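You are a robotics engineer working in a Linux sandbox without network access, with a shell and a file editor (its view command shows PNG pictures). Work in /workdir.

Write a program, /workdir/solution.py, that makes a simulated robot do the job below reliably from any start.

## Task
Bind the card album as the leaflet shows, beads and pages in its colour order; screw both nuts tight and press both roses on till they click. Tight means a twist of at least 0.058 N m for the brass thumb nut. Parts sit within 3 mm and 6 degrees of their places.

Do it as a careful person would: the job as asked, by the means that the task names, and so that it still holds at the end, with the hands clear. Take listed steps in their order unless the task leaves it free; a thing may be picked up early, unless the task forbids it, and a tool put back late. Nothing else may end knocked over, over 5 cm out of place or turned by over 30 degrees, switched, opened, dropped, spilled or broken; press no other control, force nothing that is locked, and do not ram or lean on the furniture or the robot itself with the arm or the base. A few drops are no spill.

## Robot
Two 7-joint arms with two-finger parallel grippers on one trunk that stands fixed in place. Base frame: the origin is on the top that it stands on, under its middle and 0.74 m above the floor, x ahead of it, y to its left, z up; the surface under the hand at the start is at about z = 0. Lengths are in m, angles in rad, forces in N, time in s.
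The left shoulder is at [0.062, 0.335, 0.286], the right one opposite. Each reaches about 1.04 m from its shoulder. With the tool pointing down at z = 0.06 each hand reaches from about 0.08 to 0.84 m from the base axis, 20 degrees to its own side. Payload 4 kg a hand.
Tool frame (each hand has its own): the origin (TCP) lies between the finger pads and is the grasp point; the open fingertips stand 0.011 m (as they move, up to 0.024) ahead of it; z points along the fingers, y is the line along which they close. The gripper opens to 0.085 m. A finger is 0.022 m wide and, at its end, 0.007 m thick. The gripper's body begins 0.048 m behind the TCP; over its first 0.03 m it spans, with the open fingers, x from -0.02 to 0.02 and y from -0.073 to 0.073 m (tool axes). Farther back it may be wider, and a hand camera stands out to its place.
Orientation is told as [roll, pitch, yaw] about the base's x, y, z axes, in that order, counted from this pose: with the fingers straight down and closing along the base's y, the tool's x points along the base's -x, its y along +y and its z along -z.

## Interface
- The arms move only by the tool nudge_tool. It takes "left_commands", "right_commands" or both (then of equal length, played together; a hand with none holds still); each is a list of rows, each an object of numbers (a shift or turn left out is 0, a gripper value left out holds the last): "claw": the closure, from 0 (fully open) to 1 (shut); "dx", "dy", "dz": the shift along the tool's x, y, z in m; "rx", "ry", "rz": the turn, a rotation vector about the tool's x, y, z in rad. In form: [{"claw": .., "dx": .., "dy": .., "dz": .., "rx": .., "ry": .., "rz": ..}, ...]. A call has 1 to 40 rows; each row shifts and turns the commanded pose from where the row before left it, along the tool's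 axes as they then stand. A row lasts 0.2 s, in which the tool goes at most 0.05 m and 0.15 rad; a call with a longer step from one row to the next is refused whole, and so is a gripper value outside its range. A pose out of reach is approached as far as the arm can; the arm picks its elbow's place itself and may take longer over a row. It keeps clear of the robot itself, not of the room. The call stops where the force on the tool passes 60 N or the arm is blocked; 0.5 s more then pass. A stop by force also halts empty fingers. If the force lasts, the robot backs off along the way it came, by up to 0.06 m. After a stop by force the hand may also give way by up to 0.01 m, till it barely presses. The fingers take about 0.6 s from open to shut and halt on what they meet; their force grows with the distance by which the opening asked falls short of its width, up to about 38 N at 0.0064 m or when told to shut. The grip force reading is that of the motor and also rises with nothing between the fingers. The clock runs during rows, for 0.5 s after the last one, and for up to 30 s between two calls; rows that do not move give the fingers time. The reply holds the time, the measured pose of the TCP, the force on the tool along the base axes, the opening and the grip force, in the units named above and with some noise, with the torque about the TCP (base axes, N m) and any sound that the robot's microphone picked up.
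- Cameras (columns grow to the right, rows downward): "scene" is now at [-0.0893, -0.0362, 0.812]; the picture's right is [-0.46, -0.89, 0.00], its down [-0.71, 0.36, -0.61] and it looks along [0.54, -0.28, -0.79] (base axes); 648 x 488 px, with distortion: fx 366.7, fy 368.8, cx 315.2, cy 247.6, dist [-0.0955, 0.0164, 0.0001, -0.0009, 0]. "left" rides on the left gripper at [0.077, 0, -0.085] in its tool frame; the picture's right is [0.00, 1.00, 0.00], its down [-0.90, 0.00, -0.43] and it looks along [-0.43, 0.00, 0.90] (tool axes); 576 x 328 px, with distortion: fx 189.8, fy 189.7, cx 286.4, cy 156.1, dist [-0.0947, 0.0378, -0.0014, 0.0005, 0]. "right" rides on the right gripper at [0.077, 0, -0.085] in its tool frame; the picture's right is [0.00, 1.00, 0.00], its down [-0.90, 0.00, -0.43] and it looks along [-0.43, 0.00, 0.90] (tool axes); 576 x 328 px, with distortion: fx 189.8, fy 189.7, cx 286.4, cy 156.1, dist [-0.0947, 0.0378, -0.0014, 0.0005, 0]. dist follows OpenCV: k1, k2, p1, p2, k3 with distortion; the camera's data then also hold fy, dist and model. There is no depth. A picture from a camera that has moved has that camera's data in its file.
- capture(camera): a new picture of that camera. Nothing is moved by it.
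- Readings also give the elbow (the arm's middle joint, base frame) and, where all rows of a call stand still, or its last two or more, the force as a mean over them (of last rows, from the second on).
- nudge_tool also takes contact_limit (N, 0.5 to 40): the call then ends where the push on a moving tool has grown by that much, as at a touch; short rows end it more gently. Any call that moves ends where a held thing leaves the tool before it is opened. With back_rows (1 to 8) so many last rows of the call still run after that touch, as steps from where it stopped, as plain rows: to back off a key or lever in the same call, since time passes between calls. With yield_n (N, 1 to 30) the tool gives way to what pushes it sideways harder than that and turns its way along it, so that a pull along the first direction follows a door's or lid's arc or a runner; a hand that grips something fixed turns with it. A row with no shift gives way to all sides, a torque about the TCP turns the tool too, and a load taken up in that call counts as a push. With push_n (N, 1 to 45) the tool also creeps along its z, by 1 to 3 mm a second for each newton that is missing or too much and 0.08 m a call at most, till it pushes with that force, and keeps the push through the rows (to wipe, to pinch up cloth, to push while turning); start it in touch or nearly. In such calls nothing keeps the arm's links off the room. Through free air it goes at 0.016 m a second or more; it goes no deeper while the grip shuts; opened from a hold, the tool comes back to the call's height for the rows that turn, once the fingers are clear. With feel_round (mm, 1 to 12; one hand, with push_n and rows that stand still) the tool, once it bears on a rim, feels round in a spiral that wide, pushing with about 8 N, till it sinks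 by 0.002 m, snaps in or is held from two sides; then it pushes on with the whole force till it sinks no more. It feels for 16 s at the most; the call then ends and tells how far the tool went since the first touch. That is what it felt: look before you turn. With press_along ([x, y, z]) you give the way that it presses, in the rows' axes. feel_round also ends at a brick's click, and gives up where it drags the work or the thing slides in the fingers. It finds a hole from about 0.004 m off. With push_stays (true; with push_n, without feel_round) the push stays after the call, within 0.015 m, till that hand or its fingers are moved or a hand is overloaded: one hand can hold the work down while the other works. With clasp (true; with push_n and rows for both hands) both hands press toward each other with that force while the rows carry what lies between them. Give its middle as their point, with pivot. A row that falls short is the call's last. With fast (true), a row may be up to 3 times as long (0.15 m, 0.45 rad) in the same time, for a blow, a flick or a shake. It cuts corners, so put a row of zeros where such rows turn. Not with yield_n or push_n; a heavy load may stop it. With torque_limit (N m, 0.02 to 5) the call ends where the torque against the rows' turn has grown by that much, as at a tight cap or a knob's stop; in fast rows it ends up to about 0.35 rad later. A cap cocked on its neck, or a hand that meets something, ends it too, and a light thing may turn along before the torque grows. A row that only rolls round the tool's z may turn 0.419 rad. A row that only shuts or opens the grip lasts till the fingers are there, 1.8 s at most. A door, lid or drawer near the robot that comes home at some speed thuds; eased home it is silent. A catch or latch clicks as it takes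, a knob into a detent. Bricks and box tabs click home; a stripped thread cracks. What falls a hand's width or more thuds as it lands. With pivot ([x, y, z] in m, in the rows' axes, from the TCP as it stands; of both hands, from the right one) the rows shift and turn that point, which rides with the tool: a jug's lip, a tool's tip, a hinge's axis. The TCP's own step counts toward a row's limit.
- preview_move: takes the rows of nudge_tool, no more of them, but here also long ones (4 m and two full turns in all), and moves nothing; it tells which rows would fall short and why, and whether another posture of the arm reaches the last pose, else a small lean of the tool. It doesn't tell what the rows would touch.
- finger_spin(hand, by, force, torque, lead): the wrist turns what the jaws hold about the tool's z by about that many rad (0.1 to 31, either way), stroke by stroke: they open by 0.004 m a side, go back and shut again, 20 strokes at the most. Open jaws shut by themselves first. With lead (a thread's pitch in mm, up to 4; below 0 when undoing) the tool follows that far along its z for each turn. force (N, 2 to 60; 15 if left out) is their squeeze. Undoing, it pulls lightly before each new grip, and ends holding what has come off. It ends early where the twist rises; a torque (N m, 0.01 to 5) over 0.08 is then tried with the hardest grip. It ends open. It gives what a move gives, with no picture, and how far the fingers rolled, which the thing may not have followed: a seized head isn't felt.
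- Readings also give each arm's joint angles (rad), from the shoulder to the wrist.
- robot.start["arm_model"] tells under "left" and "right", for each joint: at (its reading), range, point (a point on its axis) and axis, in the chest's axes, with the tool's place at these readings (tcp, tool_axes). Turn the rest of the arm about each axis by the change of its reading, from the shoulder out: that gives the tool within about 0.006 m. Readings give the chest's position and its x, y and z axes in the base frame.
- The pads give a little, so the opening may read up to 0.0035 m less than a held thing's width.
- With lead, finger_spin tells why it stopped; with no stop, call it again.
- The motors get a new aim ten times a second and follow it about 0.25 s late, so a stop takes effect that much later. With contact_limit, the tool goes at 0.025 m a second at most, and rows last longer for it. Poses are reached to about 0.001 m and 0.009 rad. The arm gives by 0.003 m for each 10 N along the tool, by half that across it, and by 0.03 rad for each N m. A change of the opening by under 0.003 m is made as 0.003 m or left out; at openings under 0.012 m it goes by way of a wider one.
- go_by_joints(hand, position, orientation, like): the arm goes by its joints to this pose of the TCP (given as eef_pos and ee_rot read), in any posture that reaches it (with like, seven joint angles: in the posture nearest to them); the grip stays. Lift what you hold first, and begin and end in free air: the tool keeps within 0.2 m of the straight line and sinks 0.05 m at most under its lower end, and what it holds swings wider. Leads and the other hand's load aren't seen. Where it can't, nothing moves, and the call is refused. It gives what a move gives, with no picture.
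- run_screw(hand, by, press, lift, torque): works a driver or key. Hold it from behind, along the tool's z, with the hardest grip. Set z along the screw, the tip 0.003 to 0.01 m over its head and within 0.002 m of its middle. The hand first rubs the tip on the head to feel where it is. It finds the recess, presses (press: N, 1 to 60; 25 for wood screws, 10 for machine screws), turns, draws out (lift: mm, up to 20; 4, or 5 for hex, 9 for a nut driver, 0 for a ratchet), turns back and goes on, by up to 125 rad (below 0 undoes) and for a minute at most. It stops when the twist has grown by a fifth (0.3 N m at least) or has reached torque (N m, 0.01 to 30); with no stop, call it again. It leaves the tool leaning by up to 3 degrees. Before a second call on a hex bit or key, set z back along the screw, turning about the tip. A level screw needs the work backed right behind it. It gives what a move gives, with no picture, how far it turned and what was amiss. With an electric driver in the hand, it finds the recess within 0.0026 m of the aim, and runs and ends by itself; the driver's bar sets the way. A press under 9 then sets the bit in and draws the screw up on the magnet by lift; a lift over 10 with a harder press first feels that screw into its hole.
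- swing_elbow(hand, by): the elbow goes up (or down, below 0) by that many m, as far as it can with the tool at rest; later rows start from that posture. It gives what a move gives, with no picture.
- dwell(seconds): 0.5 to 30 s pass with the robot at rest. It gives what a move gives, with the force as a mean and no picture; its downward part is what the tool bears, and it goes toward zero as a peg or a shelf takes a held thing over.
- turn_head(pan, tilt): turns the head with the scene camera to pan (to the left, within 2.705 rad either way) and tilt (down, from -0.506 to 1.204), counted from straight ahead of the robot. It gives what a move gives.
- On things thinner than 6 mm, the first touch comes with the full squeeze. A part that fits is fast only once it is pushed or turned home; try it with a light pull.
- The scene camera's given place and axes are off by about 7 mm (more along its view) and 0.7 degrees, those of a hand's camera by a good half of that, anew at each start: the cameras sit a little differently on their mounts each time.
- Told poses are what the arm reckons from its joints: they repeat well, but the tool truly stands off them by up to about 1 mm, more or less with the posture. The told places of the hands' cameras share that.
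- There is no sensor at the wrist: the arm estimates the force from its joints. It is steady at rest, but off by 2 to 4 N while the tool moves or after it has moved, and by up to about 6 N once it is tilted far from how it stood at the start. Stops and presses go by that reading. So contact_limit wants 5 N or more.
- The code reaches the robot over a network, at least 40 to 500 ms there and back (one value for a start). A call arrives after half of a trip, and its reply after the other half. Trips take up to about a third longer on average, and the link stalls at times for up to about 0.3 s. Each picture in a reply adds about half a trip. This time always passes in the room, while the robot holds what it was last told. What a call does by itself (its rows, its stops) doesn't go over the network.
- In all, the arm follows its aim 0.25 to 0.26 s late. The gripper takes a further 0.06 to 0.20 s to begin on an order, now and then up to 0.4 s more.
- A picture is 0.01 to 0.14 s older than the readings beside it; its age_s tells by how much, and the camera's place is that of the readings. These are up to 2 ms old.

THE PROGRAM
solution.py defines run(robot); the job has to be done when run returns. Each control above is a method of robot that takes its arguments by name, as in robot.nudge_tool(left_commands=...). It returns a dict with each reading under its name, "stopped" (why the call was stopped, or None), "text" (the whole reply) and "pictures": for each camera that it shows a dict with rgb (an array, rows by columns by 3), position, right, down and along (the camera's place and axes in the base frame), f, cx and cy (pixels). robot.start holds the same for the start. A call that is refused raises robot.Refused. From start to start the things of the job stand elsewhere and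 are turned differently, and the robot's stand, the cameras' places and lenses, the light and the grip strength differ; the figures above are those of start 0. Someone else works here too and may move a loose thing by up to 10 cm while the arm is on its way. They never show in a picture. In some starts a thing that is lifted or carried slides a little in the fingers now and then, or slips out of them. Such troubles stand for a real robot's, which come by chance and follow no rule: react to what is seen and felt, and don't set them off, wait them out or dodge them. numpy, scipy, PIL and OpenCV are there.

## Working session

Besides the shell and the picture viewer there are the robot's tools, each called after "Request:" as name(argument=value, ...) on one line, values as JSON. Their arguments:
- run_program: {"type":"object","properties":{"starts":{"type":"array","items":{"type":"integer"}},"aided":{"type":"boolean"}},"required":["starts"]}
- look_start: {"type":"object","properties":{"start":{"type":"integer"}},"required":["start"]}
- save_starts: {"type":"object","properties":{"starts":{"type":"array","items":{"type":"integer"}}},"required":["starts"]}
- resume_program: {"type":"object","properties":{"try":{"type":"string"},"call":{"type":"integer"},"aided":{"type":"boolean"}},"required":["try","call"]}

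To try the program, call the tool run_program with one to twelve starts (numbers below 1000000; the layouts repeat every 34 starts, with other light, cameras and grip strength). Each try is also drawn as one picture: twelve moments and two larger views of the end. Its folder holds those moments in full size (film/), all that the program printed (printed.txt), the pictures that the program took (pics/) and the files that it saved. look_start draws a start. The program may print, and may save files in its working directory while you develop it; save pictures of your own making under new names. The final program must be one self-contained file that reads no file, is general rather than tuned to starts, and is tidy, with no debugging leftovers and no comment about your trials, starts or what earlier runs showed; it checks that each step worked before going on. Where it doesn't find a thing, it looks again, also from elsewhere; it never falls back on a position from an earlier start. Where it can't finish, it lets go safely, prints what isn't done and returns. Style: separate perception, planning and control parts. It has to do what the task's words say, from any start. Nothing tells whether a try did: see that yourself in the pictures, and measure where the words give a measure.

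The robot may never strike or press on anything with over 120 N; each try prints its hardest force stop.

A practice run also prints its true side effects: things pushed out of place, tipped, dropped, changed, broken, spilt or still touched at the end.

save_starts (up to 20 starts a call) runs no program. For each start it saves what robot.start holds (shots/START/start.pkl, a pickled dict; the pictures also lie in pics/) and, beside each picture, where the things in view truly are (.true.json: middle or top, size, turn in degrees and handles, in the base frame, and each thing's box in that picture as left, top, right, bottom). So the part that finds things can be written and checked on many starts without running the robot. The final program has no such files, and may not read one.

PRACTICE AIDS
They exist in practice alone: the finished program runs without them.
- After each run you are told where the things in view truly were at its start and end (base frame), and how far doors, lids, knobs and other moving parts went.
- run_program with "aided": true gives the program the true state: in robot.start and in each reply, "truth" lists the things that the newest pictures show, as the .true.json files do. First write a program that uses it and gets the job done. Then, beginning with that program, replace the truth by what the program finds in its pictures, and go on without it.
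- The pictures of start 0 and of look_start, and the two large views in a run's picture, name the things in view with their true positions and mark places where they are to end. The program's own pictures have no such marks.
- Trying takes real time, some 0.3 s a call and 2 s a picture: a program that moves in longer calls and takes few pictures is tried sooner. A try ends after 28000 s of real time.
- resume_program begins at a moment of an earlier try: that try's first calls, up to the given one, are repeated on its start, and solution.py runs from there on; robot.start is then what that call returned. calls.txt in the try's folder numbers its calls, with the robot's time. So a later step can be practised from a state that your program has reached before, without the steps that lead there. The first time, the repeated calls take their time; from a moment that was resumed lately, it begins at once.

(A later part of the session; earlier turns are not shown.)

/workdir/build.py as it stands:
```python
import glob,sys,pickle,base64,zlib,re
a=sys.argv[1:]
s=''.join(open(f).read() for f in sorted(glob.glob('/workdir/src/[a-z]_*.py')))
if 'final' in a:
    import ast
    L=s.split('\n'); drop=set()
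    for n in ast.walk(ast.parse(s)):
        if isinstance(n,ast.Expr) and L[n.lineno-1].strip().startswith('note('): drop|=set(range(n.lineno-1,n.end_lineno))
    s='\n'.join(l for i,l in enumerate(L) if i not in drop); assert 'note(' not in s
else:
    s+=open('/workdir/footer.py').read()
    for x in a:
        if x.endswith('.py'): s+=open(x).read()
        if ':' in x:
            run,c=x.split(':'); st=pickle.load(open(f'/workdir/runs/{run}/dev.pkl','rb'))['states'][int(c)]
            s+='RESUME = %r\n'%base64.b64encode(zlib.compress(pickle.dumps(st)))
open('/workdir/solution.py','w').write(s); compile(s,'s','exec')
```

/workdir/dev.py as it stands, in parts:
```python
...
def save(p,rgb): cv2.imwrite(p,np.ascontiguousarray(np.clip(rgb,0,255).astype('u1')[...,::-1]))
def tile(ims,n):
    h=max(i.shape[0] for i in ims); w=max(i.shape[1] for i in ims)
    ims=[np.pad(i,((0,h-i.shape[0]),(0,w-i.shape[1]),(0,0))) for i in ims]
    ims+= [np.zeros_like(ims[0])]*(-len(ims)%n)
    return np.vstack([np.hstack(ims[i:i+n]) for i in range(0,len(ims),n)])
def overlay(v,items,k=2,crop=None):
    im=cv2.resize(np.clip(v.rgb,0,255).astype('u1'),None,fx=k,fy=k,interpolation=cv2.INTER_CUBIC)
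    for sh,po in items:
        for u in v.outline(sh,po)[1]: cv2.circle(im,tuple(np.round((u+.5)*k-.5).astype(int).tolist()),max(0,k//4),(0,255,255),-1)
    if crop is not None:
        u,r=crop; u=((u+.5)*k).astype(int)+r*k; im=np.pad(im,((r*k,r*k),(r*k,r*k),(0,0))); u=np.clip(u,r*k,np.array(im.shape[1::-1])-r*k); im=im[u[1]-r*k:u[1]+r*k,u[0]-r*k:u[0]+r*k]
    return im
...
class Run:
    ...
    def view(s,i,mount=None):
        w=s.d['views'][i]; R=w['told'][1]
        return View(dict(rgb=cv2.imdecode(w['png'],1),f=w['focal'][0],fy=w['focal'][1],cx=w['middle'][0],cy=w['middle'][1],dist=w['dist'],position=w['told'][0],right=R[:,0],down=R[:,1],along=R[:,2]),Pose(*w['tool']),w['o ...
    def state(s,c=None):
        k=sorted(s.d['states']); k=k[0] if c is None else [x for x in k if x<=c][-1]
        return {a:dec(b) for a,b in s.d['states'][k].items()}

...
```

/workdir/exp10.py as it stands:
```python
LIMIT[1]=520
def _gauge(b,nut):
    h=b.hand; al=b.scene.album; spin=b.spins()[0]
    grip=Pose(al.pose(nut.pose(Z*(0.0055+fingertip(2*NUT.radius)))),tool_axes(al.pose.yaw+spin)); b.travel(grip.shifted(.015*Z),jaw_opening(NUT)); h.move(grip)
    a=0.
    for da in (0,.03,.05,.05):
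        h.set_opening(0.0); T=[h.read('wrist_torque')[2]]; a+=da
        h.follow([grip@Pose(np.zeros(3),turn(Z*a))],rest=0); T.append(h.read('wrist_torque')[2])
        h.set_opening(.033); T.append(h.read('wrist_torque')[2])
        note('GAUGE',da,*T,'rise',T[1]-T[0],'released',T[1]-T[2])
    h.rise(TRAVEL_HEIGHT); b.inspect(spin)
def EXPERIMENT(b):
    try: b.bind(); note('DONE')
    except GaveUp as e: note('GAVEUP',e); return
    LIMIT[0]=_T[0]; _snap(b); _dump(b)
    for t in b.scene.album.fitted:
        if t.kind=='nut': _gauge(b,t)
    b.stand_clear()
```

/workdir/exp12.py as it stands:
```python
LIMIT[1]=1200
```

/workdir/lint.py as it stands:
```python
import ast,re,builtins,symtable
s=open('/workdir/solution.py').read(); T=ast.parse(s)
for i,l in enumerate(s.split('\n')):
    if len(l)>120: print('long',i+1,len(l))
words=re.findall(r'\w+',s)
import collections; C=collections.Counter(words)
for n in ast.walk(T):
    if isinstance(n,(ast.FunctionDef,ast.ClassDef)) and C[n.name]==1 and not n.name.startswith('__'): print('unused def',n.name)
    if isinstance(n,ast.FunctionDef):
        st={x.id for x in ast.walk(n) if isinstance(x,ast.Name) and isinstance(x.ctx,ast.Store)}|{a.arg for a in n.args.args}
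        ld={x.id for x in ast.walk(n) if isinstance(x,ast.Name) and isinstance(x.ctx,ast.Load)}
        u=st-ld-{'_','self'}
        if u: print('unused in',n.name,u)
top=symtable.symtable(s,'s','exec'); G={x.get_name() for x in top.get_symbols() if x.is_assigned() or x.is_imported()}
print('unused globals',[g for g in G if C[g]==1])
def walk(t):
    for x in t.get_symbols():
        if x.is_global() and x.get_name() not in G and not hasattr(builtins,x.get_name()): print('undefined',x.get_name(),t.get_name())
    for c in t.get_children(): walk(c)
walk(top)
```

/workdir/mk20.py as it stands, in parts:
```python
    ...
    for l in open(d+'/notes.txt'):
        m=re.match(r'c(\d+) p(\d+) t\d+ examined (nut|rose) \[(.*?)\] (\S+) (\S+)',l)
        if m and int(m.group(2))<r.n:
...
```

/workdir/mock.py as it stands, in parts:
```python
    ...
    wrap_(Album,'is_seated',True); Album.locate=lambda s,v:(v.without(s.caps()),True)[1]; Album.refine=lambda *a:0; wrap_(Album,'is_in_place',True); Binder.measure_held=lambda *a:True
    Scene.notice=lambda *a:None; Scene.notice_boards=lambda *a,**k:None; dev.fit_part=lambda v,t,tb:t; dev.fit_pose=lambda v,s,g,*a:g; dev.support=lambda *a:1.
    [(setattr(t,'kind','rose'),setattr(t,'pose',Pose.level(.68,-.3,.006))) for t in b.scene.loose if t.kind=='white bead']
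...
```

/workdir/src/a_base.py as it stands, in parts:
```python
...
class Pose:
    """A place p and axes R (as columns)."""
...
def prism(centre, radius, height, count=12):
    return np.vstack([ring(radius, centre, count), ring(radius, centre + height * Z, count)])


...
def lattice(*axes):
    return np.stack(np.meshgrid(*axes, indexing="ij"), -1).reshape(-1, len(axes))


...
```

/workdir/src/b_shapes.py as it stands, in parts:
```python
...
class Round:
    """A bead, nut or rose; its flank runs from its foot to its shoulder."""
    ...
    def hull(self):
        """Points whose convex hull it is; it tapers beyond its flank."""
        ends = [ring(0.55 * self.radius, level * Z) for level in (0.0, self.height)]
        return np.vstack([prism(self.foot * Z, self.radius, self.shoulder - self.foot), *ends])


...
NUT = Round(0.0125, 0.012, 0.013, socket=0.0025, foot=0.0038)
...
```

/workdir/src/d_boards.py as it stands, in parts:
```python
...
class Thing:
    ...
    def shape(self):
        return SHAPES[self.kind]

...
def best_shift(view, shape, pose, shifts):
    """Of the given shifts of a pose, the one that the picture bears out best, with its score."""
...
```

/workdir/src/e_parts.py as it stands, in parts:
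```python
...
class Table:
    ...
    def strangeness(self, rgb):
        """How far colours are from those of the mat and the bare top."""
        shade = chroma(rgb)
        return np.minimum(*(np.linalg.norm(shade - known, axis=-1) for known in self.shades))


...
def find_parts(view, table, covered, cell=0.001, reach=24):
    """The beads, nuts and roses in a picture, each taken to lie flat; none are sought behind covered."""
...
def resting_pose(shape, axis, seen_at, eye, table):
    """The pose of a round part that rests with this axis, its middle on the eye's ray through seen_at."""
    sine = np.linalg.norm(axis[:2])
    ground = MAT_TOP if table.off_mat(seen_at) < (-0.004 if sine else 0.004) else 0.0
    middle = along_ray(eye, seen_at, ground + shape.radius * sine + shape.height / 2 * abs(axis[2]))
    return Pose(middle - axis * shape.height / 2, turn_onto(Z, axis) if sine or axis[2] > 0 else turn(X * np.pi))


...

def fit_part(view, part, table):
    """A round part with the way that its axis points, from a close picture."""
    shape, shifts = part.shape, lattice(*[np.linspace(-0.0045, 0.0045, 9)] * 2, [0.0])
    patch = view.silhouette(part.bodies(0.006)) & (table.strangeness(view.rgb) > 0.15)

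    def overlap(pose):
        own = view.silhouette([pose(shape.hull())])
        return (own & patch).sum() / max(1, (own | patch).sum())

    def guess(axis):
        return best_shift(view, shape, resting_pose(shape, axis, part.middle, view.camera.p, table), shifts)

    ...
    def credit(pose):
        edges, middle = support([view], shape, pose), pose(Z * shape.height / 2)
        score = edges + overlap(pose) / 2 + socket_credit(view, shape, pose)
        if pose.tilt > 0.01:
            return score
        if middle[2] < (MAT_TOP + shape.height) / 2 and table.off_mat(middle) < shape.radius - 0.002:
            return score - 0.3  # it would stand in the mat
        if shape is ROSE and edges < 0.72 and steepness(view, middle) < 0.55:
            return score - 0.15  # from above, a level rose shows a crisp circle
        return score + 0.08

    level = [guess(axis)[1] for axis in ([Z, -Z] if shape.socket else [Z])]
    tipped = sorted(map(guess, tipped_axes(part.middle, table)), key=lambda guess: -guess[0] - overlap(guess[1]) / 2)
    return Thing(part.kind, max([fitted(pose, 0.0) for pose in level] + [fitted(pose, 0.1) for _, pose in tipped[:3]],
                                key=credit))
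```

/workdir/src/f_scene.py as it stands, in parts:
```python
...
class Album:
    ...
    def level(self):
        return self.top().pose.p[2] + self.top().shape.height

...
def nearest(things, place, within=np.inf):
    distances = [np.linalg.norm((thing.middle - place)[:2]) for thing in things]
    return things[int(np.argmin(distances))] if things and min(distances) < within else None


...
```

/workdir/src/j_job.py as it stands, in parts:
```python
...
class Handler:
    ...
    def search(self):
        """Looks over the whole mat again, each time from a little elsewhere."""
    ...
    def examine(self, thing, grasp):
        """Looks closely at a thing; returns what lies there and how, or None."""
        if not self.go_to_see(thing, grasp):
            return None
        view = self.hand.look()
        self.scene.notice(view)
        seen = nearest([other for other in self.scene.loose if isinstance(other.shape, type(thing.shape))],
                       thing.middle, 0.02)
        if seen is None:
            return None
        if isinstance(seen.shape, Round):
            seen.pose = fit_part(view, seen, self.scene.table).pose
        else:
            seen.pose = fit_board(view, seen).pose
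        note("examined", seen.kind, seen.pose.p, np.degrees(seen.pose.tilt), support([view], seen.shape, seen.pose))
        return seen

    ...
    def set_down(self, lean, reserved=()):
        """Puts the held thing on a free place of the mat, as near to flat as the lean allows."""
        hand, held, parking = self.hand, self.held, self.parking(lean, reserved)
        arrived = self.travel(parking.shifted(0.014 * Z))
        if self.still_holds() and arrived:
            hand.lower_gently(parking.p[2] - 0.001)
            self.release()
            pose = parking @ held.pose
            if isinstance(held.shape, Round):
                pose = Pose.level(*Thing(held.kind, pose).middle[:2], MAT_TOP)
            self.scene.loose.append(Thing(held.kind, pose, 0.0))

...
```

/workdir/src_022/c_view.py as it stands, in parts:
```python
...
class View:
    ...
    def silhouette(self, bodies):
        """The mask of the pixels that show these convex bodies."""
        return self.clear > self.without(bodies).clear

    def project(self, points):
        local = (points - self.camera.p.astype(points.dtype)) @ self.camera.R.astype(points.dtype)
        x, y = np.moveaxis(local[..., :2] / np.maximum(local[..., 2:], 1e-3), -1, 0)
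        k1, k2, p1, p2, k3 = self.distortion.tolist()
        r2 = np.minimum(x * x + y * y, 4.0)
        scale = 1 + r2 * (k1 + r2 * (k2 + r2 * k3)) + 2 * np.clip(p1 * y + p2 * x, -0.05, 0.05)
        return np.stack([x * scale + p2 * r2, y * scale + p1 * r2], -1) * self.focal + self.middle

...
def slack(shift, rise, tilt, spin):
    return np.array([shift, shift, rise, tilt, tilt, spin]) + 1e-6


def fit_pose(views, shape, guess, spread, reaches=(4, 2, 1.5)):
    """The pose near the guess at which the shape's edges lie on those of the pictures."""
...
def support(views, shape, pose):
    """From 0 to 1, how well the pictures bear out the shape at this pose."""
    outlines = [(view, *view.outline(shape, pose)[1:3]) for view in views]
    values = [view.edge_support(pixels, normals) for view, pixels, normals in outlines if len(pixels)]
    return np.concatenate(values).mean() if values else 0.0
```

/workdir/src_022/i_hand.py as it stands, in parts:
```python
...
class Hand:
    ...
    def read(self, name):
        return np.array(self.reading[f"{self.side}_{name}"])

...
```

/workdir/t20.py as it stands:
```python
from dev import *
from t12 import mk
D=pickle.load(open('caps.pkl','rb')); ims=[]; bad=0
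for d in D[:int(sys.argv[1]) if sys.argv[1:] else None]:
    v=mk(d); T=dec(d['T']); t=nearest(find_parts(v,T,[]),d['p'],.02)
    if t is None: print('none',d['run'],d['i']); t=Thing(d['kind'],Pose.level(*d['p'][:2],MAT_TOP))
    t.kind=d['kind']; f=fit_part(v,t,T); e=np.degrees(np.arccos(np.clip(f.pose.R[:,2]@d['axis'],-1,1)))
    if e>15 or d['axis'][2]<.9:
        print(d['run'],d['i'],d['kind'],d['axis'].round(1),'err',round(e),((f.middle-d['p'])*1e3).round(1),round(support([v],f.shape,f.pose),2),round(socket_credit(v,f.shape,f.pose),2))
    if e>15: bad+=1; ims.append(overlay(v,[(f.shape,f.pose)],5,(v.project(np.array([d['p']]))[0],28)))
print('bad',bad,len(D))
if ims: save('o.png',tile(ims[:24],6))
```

```bash
cd /workdir; for s in 500 438 482; do echo == $s; cut -c1-170 runs/024_start$s/notes.txt | grep -v "stop:\|straighten\|leaflet"; done
```

```text
== 500
c22 p8 t57 examined nut [ 0.6637 -0.1527  0.0059] 0.000 0.916
c22 p8 t57    axis [ 0. -0.  1.]
c22 p8 t57 bring near nut 0.000 -30.000
c24 p9 t61 hover [ 0.1548 -0.5484  0.0696] 0.825 1.000
c26 p9 t64 gripped 0.025 [12.03 -0.   26.88] [12.03 -0.33 26.88]
c33 p10 t82 examined nut [ 0.6648 -0.1228  0.0185] 85.969 0.521
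c33 p10 t82    axis [ 0.0005 -0.9975  0.0703]
c33 p10 t82 UPSET 0 nut [ 0.0005 -0.9975  0.0703]
c35 p11 t86 examined nut [ 0.6653 -0.122   0.0185] 86.442 0.551
c35 p11 t86    axis [ 0.0002 -0.9981  0.0621]
c35 p11 t86 AGAIN nut [ 0.0002 -0.9981  0.0621]
c37 p12 t90 examined nut [ 0.6648 -0.1219  0.0185] 89.073 0.519
c37 p12 t90    axis [ 0.     -0.9999  0.0162]
c37 p12 t90 AGAIN nut [ 0.     -0.9999  0.0162]
c37 p12 t90 bring near nut -90.000 -10.000
c39 p13 t95 hover [-0.1034  0.2043 -0.01  ] 0.605 1.000
c41 p13 t98 gripped 0.026 [ 4.67  0.   14.22] [ 4.67  0.04 14.22]
c48 p14 t111 examined nut [ 0.6665 -0.1162  0.0191] 0.000 0.950
c48 p14 t111    axis [-0. -0. -1.]
c48 p14 t111 UPSET 1 nut [-0. -0. -1.]
c50 p15 t117 examined nut [ 0.6676 -0.1158  0.019 ] 0.000 0.856
c50 p15 t117    axis [ 0.  0. -1.]
c50 p15 t117 bring near nut 0.000 -30.000
c52 p16 t120 hover [0.5514 0.0543 0.0781] 0.803 1.000
c54 p16 t123 gripped 0.025 [ 5.57 -0.   14.79] [ 5.57 -0.18 14.79]
c61 p17 t142 examined nut [ 0.6711 -0.106   0.006 ] 0.000 0.910
c61 p17 t142    axis [0. 0. 1.]
c63 p18 t144 hover [-0.1379  0.7613 -0.0331] 0.870 1.000
c65 p18 t148 gripped 0.024 [ 0.12 -0.   24.97] [ 0.12 -0.54 24.97]
c66 p18 t149 FETCHED [ 0.002  0.    -1.   ]
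c72 p19 t163 examined nut [ 0.6655 -0.1006  0.006 ] 0.000 0.915
c72 p19 t163    axis [0. 0. 1.]
c74 p20 t172 examined yellow page [ 0.2848 -0.1146  0.0062] 0.347 0.948
c74 p20 t172    axis [-0.0057  0.0019  1.    ]
c76 p21 t174 hover [-0.0273  0.3929 -0.1086] 0.932 0.910
c78 p21 t177 gripped 0.022 [ 36.41 -11.97  28.68] [ 36.41 -11.05  28.68]
c82 p21 t183 LAID pink bead [ 0.3708 -0.05    0.017 ] 0.000
c82 p21 t183 search
c96 p28 t212 LOOSE [('yellow page', array([ 0.37, -0.05,  0.02]), 8)]
c98 p29 t220 examined yellow page [ 0.371  -0.0495  0.0156] 7.866 0.940
c98 p29 t220    axis [-0.1269  0.0513  0.9906]
c98 p29 t220 bring near yellow page -10.000 0.000
c100 p30 t224 hover [ 0.0367  0.1958 -0.0743] 0.882 0.888
c102 p30 t227 gripped 0.022 [ 27.11 -16.84  34.33] [ 27.17 -16.92  33.85]
c111 p31 t241 examined yellow page [ 0.3676 -0.1907  0.0063] 0.345 0.943
c111 p31 t241    axis [-0.0038  0.0047  1.    ]
c113 p32 t244 hover [-0.0219  0.2818 -0.1072] 0.919 0.915
c115 p32 t247 gripped 0.022 [ 36.01 -12.19  29.2 ] [ 36.01 -11.89  29.12]
c116 p32 t248 GOT
c120 p32 t254 end; cpu 40.749
== 438
c22 p8 t49 examined nut [ 0.598  -0.0475  0.006 ] 0.000 0.909
c22 p8 t49    axis [ 0. -0.  1.]
c22 p8 t49 bring near nut 0.000 0.000
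c24 p9 t52 hover [-0.18  1.14 -0.  ] 0.829 1.000
c26 p9 t56 gripped 0.025 [ 0.75 -0.   25.03] [ 0.75 -0.16 25.03]
c33 p10 t65 examined nut [ 0.5955 -0.0564  0.006 ] 0.000 0.901
c33 p10 t65    axis [0. 0. 1.]
c33 p10 t65 bring near nut 0.000 -30.000
c35 p11 t69 hover [0.27 1.29 0.02] 0.747 1.000
c37 p11 t72 gripped 0.025 [11.99 -0.   26.25] [11.99  0.06 26.25]
c44 p12 t89 examined nut [ 0.529  -0.0503  0.0185] 87.144 0.431
c44 p12 t89    axis [ 0.8649 -0.4994  0.0498]
c44 p12 t89 UPSET 0 nut [ 0.8649 -0.4994  0.0498]
c46 p13 t95 examined nut [ 0.5422 -0.0582  0.0185] 88.906 0.483
c46 p13 t95    axis [-0.8659  0.4999 -0.0191]
c46 p13 t95 AGAIN nut [-0.8659  0.4999 -0.0191]
c48 p14 t100 examined nut [ 0.5431 -0.058   0.0185] 85.322 0.480
c48 p14 t100    axis [-0.863   0.4986 -0.0816]
c48 p14 t100 AGAIN nut [-0.863   0.4986 -0.0816]
c48 p14 t100 bring near nut 150.000 0.000
c50 p15 t107 hover [-0.6971 -0.6508  0.0111] 0.551 1.000
c52 p15 t111 gripped 0.025 [ 5.83 -0.   14.21] [ 5.83 -0.09 14.21]
c59 p16 t126 examined nut [ 0.4501 -0.1125  0.006 ] 0.000 0.853
c59 p16 t126    axis [0. 0. 1.]
c59 p16 t126 UPSET 1 nut [0. 0. 1.]
c65 p17 t146 examined nut [ 0.4496 -0.1128  0.0059] 0.000 0.905
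c65 p17 t146    axis [0. 0. 1.]
c67 p18 t148 hover [0.1078 0.1143 0.0308] 0.826 1.000
c69 p18 t152 gripped 0.025 [-0.12  0.   25.83] [-0.12  0.45 25.83]
c70 p18 t153 FETCHED [ 0.003 -0.    -1.   ]
c76 p19 t162 examined nut [ 0.4514 -0.1153  0.006 ] 0.000 0.899
c76 p19 t162    axis [ 0. -0.  1.]
c78 p20 t165 examined yellow page [ 0.2849 -0.1154  0.0058] 0.290 0.919
c78 p20 t165    axis [-0.0033 -0.0038  1.    ]
c80 p21 t167 hover [ 0.1423  0.3143 -0.0933] 0.908 0.910
c82 p21 t171 gripped 0.022 [ 35.83 -12.1   28.89] [ 35.83 -12.4   28.97]
c87 p21 t185 LAID rose [ 0.7196 -0.3725  0.023 ] 1.047
c87 p21 t185 search
c101 p28 t219 LOOSE [('yellow page', array([ 0.72, -0.37,  0.02]), 11)]
c103 p29 t226 examined yellow page [ 0.7194 -0.3723  0.0185] 11.645 0.814
c103 p29 t226    axis [-0.1503 -0.1347  0.9794]
c103 p29 t226 bring near yellow page 50.000 -10.000
c105 p30 t229 hover [0.2149 0.3284 0.0387] 0.820 0.920
c107 p30 t233 gripped 0.021 [ 34.08 -17.53  31.39] [ 34.09 -18.15  30.89]
c114 p31 t251 examined yellow page [ 0.2979 -0.0638  0.0059] 0.309 0.904
c114 p31 t251    axis [0.0053 0.0011 1.    ]
c116 p32 t254 hover [ 0.0822 -0.3056 -0.1123] 0.849 0.910
c118 p32 t257 gripped 0.022 [ 36.37 -12.04  28.46] [ 36.37 -11.65  28.52]
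c119 p32 t259 GOT
c123 p32 t264 end; cpu 43.248
== 482
c22 p8 t59 examined nut [ 0.6211 -0.0395  0.006 ] 0.000 0.899
c22 p8 t59    axis [0. 0. 1.]
c22 p8 t59 bring near nut 0.000 0.000
c24 p9 t61 hover [-0.5399 -0.1125 -0.0023] 0.070 1.000
c27 p10 t65 examined white bead [ 0.6513 -0.1922  0.006 ] 0.000 0.943
c27 p10 t65    axis [-0. -0.  1.]
c27 p10 t65 bring near white bead 0.000 0.000
c29 p11 t68 hover [ 0.4279  0.0834 -0.0066] 0.933 1.000
c29 p11 t68 flank [ 0.02 -0.08]
c31 p11 t72 gripped 0.017 [-0.05  0.   25.5 ] [-0.05  0.39 25.5 ]
c38 p12 t81 examined white bead [ 0.6546 -0.1964  0.006 ] 0.000 0.918
c38 p12 t81    axis [-0.  0.  1.]
c38 p12 t81 UPSET 0 white bead [-0.  0.  1.]
c40 p13 t84 examined white bead [ 0.6546 -0.1964  0.006 ] 0.000 0.942
c40 p13 t84    axis [-0. -0.  1.]
c40 p13 t84 AGAIN white bead [-0. -0.  1.]
c42 p14 t86 examined white bead [ 0.6545 -0.1967  0.006 ] 0.000 0.944
c42 p14 t86    axis [-0. -0.  1.]
c42 p14 t86 AGAIN white bead [-0. -0.  1.]
c42 p14 t86 bring near white bead 0.000 0.000
c44 p15 t89 hover [ 0.3184  0.1029 -0.0042] 0.927 1.000
c44 p15 t89 flank [ 0.02 -0.08]
c46 p15 t93 gripped 0.017 [ 0.58  0.   25.5 ] [ 0.58 -0.54 25.5 ]
c53 p16 t102 examined white bead [ 0.6545 -0.1967  0.006 ] 0.000 0.942
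c53 p16 t102    axis [-0. -0.  1.]
c53 p16 t102 UPSET 1 white bead [-0. -0.  1.]
c53 p16 t102 search
c67 p23 t130 search
c81 p30 t163 search
c95 p37 t196 search
c109 p44 t229 search
c119 p49 t253 Traceback (most recent call last):
  File "solution.py", line 2051, in EXPERIMENT
    try: job()
         ~~~^^
  File "solution.py", line 2050, in <lambda>
    for job in (lambda:_upset(b,2),lambda:_page_on(b,[.014,-.004,0]),lambda:(b.fetch('yellow page',SPINS),note('GOT'),b.set_down(0.0))):
                       ~~~~~~^^^^^
  File "solution.py", line 2029, in _upset
    try: b.fetch('nut',SPINS); note('FETCHED',b.held.pose.R[:,2]); b.set_down(0.0); b.examine(b.scene.loose[-1],None)
         ~~~~~~~^^^^^^^^^^^^^
  File "solution.py", line 1718, in fetch
    raise GaveUp(f"no {kind} could be taken")
<run_path>.GaveUp: no nut could be taken

c121 p50 t257 examined yellow page [ 0.2869 -0.0868  0.0057] 0.129 0.918
c121 p50 t257    axis [0.0015 0.0017 1.    ]
c123 p51 t259 hover [-0.699   0.0488  0.283 ] 0.871 0.904
c125 p51 t263 gripped 0.022 [ 35.94 -11.86  27.57] [ 35.94 -11.28  27.56]
c129 p51 t270 LAID pink bead [ 0.6418 -0.3486  0.017 ] 3.142
c129 p51 t270 search
c139 p56 t293 LOOSE [('yellow page', array([ 0.64, -0.35,  0.02]), 8)]
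c141 p57 t300 examined yellow page [ 0.6417 -0.3495  0.0152] 7.749 0.915
c141 p57 t300    axis [ 0.1261 -0.0478  0.9909]
c141 p57 t300 bring near yellow page -20.000 0.000
c143 p58 t304 hover [ 0.5104 -0.1539  0.023 ] 0.833 0.690
c145 p58 t307 gripped 0.022 [-29.2   23.21  33.96] [-29.21  23.07  33.88]
c152 p59 t321 examined yellow page [ 0.4277 -0.126   0.0062] 0.174 0.933
c152 p59 t321    axis [0.0028 0.0011 1.    ]
c154 p60 t324 hover [-0.0812 -0.1078  0.0077] 0.921 0.910
c156 p60 t327 gripped 0.022 [ 36.03 -12.01  27.82] [ 36.03 -12.16  27.81]
c157 p60 t329 GOT
c161 p60 t335 end; cpu 89.960
```

```bash
cd /workdir; cat > t16.py <<'E'
from dev import *
import re
ims=[]
for name,pics in (('024_start500',[10,11,12,13,14,17]),('024_start438',[12,13,14,15,16,17])):
    r=Run(name)
    for i in pics:
        v=r.view(i); l=[x for j in (i,i-1) for x in open(r.dir+'/notes.txt') if f' p{j} ' in x and ('examined' in x)][0]; p=np.array(list(map(float,re.search(r'\[(.*?)\]',l).group(1).split()))); p[2]=.016
        k=4 if i in (13,15) and not (name.endswith('438') and i==13) else 6
        im=overlay(v,[],k,(v.project(np.array([p]))[0],168//k)).copy(); cv2.putText(im,str(i),(5,20),0,.7,(255,255,255),2); ims.append(im)
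save('o.png',tile(ims,6))
E
python t16.py
```

```text
(no output)
```

View /workdir/o.png

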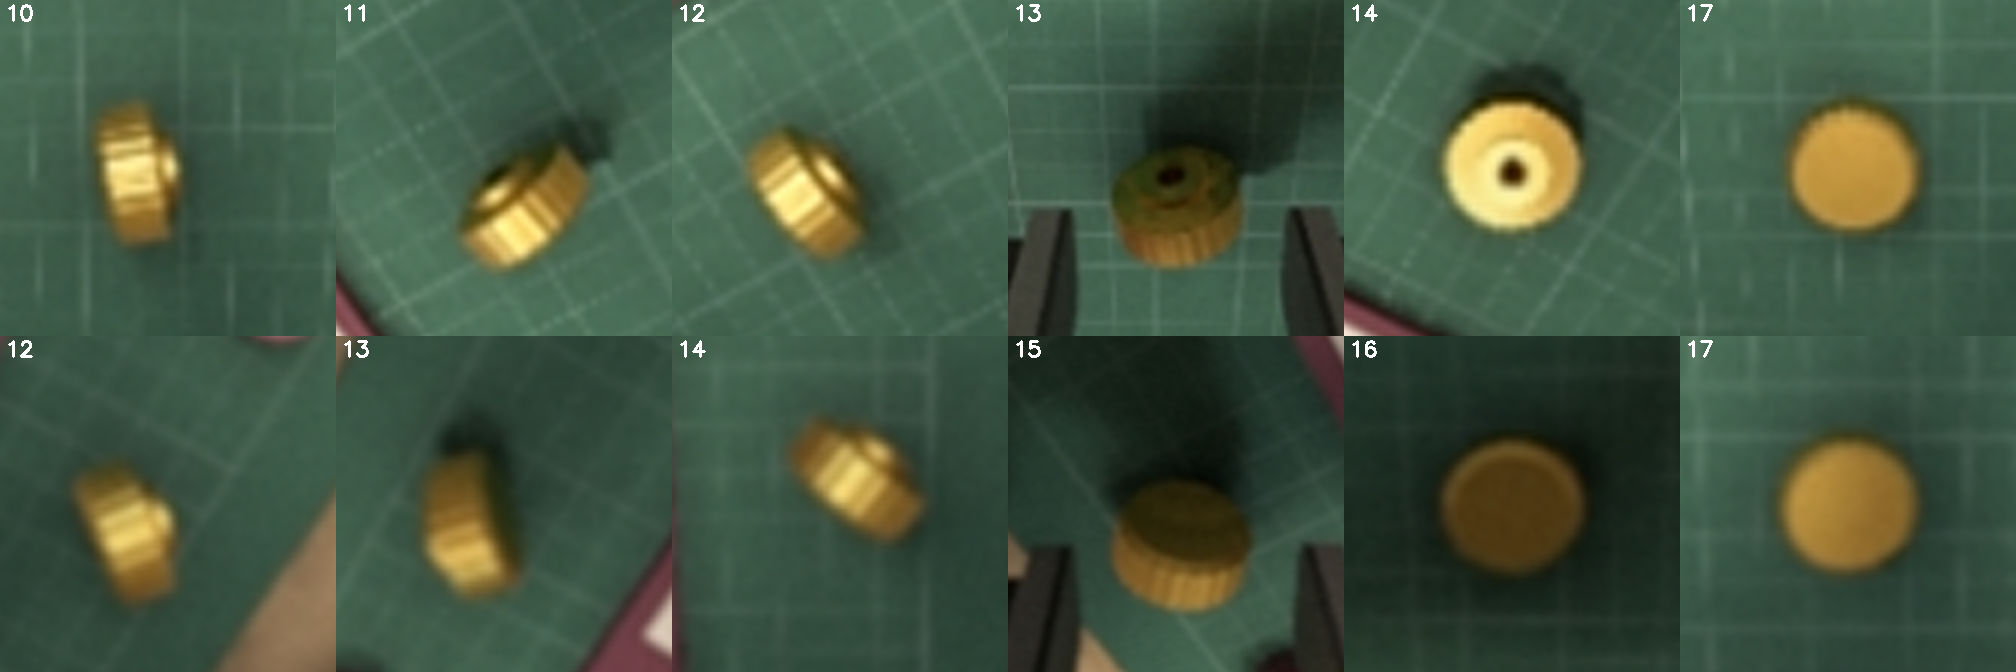

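```bash
cd /workdir; cat > t24.py <<'E'
from dev import *
shifts=lattice(*[np.linspace(-0.0045, 0.0045, 9)] * 2, [0.0]); P=[]
for name,pics,c,ax in (('024_start500',[10,11,12],[.665,-.128,.0185],[0,-1,0]),('024_start438',[12,13,14],[.536,-.054,.0185],[.866,-.5,0])):
    r=Run(name); T=r.state()['scene'].table
    for i in pics:
        v=r.view(i); t=nearest(find_parts(v,T,[]),np.array(c),.02); P.append((v,T,t,np.array(ax,float)))
for name,sh,bodies in (('now',NUT,[NUT.hull()]),('collar',NUT,[prism(.0038*Z,.0125,.0085),prism(np.zeros(3),.0065,.004)]),('thick',Round(.0125,.013,.013,foot=.0035),[prism(.0035*Z,.0125,.0095),prism(np.zeros(3),.0065,.004)]),('thick2',NUT,[prism(.0035*Z,.013,.0095),prism(-.0005*Z,.0065,.004)])):
    out=[]
    for v,T,t,ax in P:
        patch=v.silhouette(t.bodies(.006))&(T.strangeness(v.rgb)>.15)
        def ov(p): o=v.silhouette([p(b) for b in bodies]); return (o&patch).sum()/max(1,(o|patch).sum())
        row=[]
        for a in (ax,-ax):
            p=best_shift(v,sh,resting_pose(sh,a,t.middle,v.camera.p,T),shifts)[1]; p=fit_pose([v],sh,p,slack(.003,.0003,.1,0),(2.5,1.5)); row+=[support([v],sh,p),ov(p)]
        out.append(row)
    print(name); print(np.array(out).T.round(2))
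E
python t24.py
```

```text
now
[[0.52 0.55 0.52 0.43 0.49 0.48]
 [0.71 0.82 0.78 0.77 0.7  0.76]
 [0.51 0.55 0.53 0.43 0.48 0.48]
 [0.62 0.77 0.75 0.76 0.78 0.82]]
collar
[[0.52 0.55 0.52 0.43 0.49 0.48]
 [0.68 0.83 0.77 0.76 0.7  0.77]
 [0.51 0.55 0.53 0.43 0.48 0.48]
 [0.58 0.78 0.75 0.72 0.75 0.79]]
thick
[[0.53 0.57 0.54 0.46 0.51 0.51]
 [0.7  0.83 0.83 0.8  0.73 0.84]
 [0.54 0.58 0.55 0.47 0.51 0.51]
 [0.6  0.77 0.74 0.8  0.76 0.83]]
thick2
[[0.52 0.55 0.52 0.43 0.49 0.48]
 [0.73 0.85 0.82 0.84 0.77 0.82]
 [0.51 0.55 0.53 0.43 0.48 0.48]
 [0.65 0.8  0.79 0.78 0.81 0.86]]
```

```bash
cd /workdir; python - <<'E'
p='src/e_parts.py'; s=open(p).read()
s=s.replace('''def fit_part(view, part, table):
    """A round part with the way that its axis points, from a close picture."""''','''def fit_part(view, part, table, expected=Z):
    """A round part with its axis, from a close picture; a nut or rose on its rim tends to the expected one."""''')
s=s.replace('''    def overlap(pose):
        own = view.silhouette([pose(shape.hull())])
        return (own & patch).sum() / max(1, (own | patch).sum())
''','''    def likeness(pose):
        own = view.silhouette([pose(shape.hull())])
        overlap = (own & patch).sum() / max(1, (own | patch).sum())
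        return overlap / 2 + 0.08 * bool(shape.socket) * min(0.0, pose.R[:2, 2] @ expected[:2])
''').replace("score = edges + overlap(pose) / 2 +","score = edges + likeness(pose) +").replace("-guess[0] - overlap(guess[1]) / 2)","-guess[0] - likeness(guess[1]))")
open(p,'w').write(s)
p='src/j_job.py'; s=open(p).read()
s=s.replace("seen.pose = fit_part(view, seen, self.scene.table).pose","seen.pose = fit_part(view, seen, self.scene.table, thing.pose.R[:, 2]).pose")
s=s.replace('''            if isinstance(held.shape, Round):
                pose = Pose.level(''','''            if isinstance(held.shape, Round) and pose.tilt < 1.3:
                pose = Pose.level(''')
open(p,'w').write(s)
E
cat > t24.py <<'E'
from dev import *
for name,pics,c,ax in (('024_start500',[10,11,12],[.665,-.128,.0185],[0,-1,0]),('024_start438',[12,13,14],[.536,-.054,.0185],[.866,-.5,0])):
    r=Run(name); T=r.state()['scene'].table
    for i in pics:
        v=r.view(i); t=nearest(find_parts(v,T,[]),np.array(c),.02); print(t.kind,fit_part(v,t,T,np.array(ax,float)).pose.R[:,2]@ax)
E
python t24.py; python t20.py | tail -1; python t12.py | tail -1; sed -n '/^def fit_part/,$p' src/e_parts.py
```

```text
nut 0.9975261793072049
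nut 0.9980727322832519
nut 0.9998690461757416
nut 0.9987363214014223
nut 0.9999779213211857
nut 0.9973034149653925
bad 12 185
144 bad 12 tipped 28 median [0.     0.7444] p90 [3.6347 1.5003]
def fit_part(view, part, table, expected=Z):
    """A round part with its axis, from a close picture; a nut or rose on its rim tends to the expected one."""
    shape, shifts = part.shape, lattice(*[np.linspace(-0.0045, 0.0045, 9)] * 2, [0.0])
    patch = view.silhouette(part.bodies(0.006)) & (table.strangeness(view.rgb) > 0.15)

    def likeness(pose):
        own = view.silhouette([pose(shape.hull())])
        overlap = (own & patch).sum() / max(1, (own | patch).sum())
        return overlap / 2 + 0.08 * bool(shape.socket) * min(0.0, pose.R[:2, 2] @ expected[:2])

    def guess(axis):
        return best_shift(view, shape, resting_pose(shape, axis, part.middle, view.camera.p, table), shifts)

    def fitted(pose, tilt):
        return fit_pose([view], shape, pose, slack(0.003, 0.0003, tilt, 0), (2.5, 1.5))

    def credit(pose):
        edges, middle = support([view], shape, pose), pose(Z * shape.height / 2)
        score = edges + likeness(pose) + socket_credit(view, shape, pose)
        if pose.tilt > 0.01:
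            return score
        if middle[2] < (MAT_TOP + shape.height) / 2 and table.off_mat(middle) < shape.radius - 0.002:
            return score - 0.3  # it would stand in the mat
        if shape is ROSE and edges < 0.72 and steepness(view, middle) < 0.55:
            return score - 0.15  # from above, a level rose shows a crisp circle
        return score + 0.08

    level = [guess(axis)[1] for axis in ([Z, -Z] if shape.socket else [Z])]
    tipped = sorted(map(guess, tipped_axes(part.middle, table)), key=lambda guess: -guess[0] - likeness(guess[1]))
    return Thing(part.kind, max([fitted(pose, 0.0) for pose in level] + [fitted(pose, 0.1) for _, pose in tipped[:3]],
                                key=credit))
```

```bash
cd /workdir; python - <<'E'
import glob,os,collections
C=collections.defaultdict(list)
for d in sorted(glob.glob('runs/01[4-9]_*')+glob.glob('runs/02[02]_*')):
    p=d+'/printed.txt'
    if os.path.exists(p):
        t=open(p).read(); s=int(d.split('start')[1])
        if 'is bound' in t: C[s%34].append('Y')
        elif 'Not finished' in t: C[s%34].append('n')
for L in range(34): print(L,''.join(C[L]),end=' | ')
E
python build.py final; python lint.py; python mock.py 2>&1 | tail -4 | cut -c1-150; python build.py exp12.py
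```

```text
0 Y | 1 Y | 2  | 3  | 4 n | 5  | 6 Y | 7 n | 8 Y | 9 Y | 10 Y | 11  | 12  | 13  | 14  | 15  | 16 Y | 17 Y | 18  | 19  | 20  | 21  | 22  | 23 Y | 24 n | 25  | 26  | 27  | 28  | 29  | 30  | 31  | 32  | 33  | unused in square_candidates {'score'}
unused globals []
undefined self top
undefined boards top
undefined thing top
  File "/workdir/src/j_job.py", line 139, in examine
    seen.pose = fit_part(view, seen, self.scene.table, thing.pose.R[:, 2]).pose
                ~~~~~~~~^^^^^^^^^^^^^^^^^^^^^^^^^^^^^^^^^^^^^^^^^^^^^^^^^^
TypeError: <lambda>() takes 3 positional arguments but 4 were given
```

```bash
cd /workdir; sed -i 's/dev.fit_part=lambda v,t,tb:t/dev.fit_part=lambda v,t,*a:t/' mock.py; python mock.py 2>&1 | tail -4 | cut -c1-150; python build.py exp12.py; ls runs | sed 's/.*start//' | sort -n | uniq | awk '{printf "%s:%s ", $1%34,$1}' | tr ' ' '\n' | sort -n | awk -F: '{a[$1]=a[$1]" "$2} END{for(k=0;k<34;k++) printf "%d:%s | ",k,a[k]}'
```

```text
GAUGE 0.05 0 0 0 rise 0 released 0
GAUGE 0.05 0 0 0 rise 0 released 0
album True [0. 0. 0.] 0.0 1.0
[ 0.5964 -0.1375  0.22  ]
0: 0 204 476 | 1: 1 205 477 | 2: 2 206 342 | 3: 105 207 411 | 4: 106 208 412 480 | 5: 107 209 311 345 5 | 6: 108 210 482 6 | 7: 211 483 7 | 8: 110 484 8 | 9: 111 485 9 | 10: 10 112 486 | 11: 113 317 351 | 12: 12 420 | 13: 115 13 319 353 | 14: 116 14 320 422 | 15: 117 423 | 16: 16 492 | 17: 119 17 493 | 18: 324 358 | 19: 325 359 | 20: 20 428 | 21: 327 361 | 22: 328 362 430 | 23: 23 499 | 24: 24 500 | 25: 25 433 | 26: 332 366 | 27: 333 367 | 28: 334 368 | 29: 335 369 | 30: 200 438 | 31: 201 31 439 | 32: 202 440 | 33: 203 305 33 441 | 
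```

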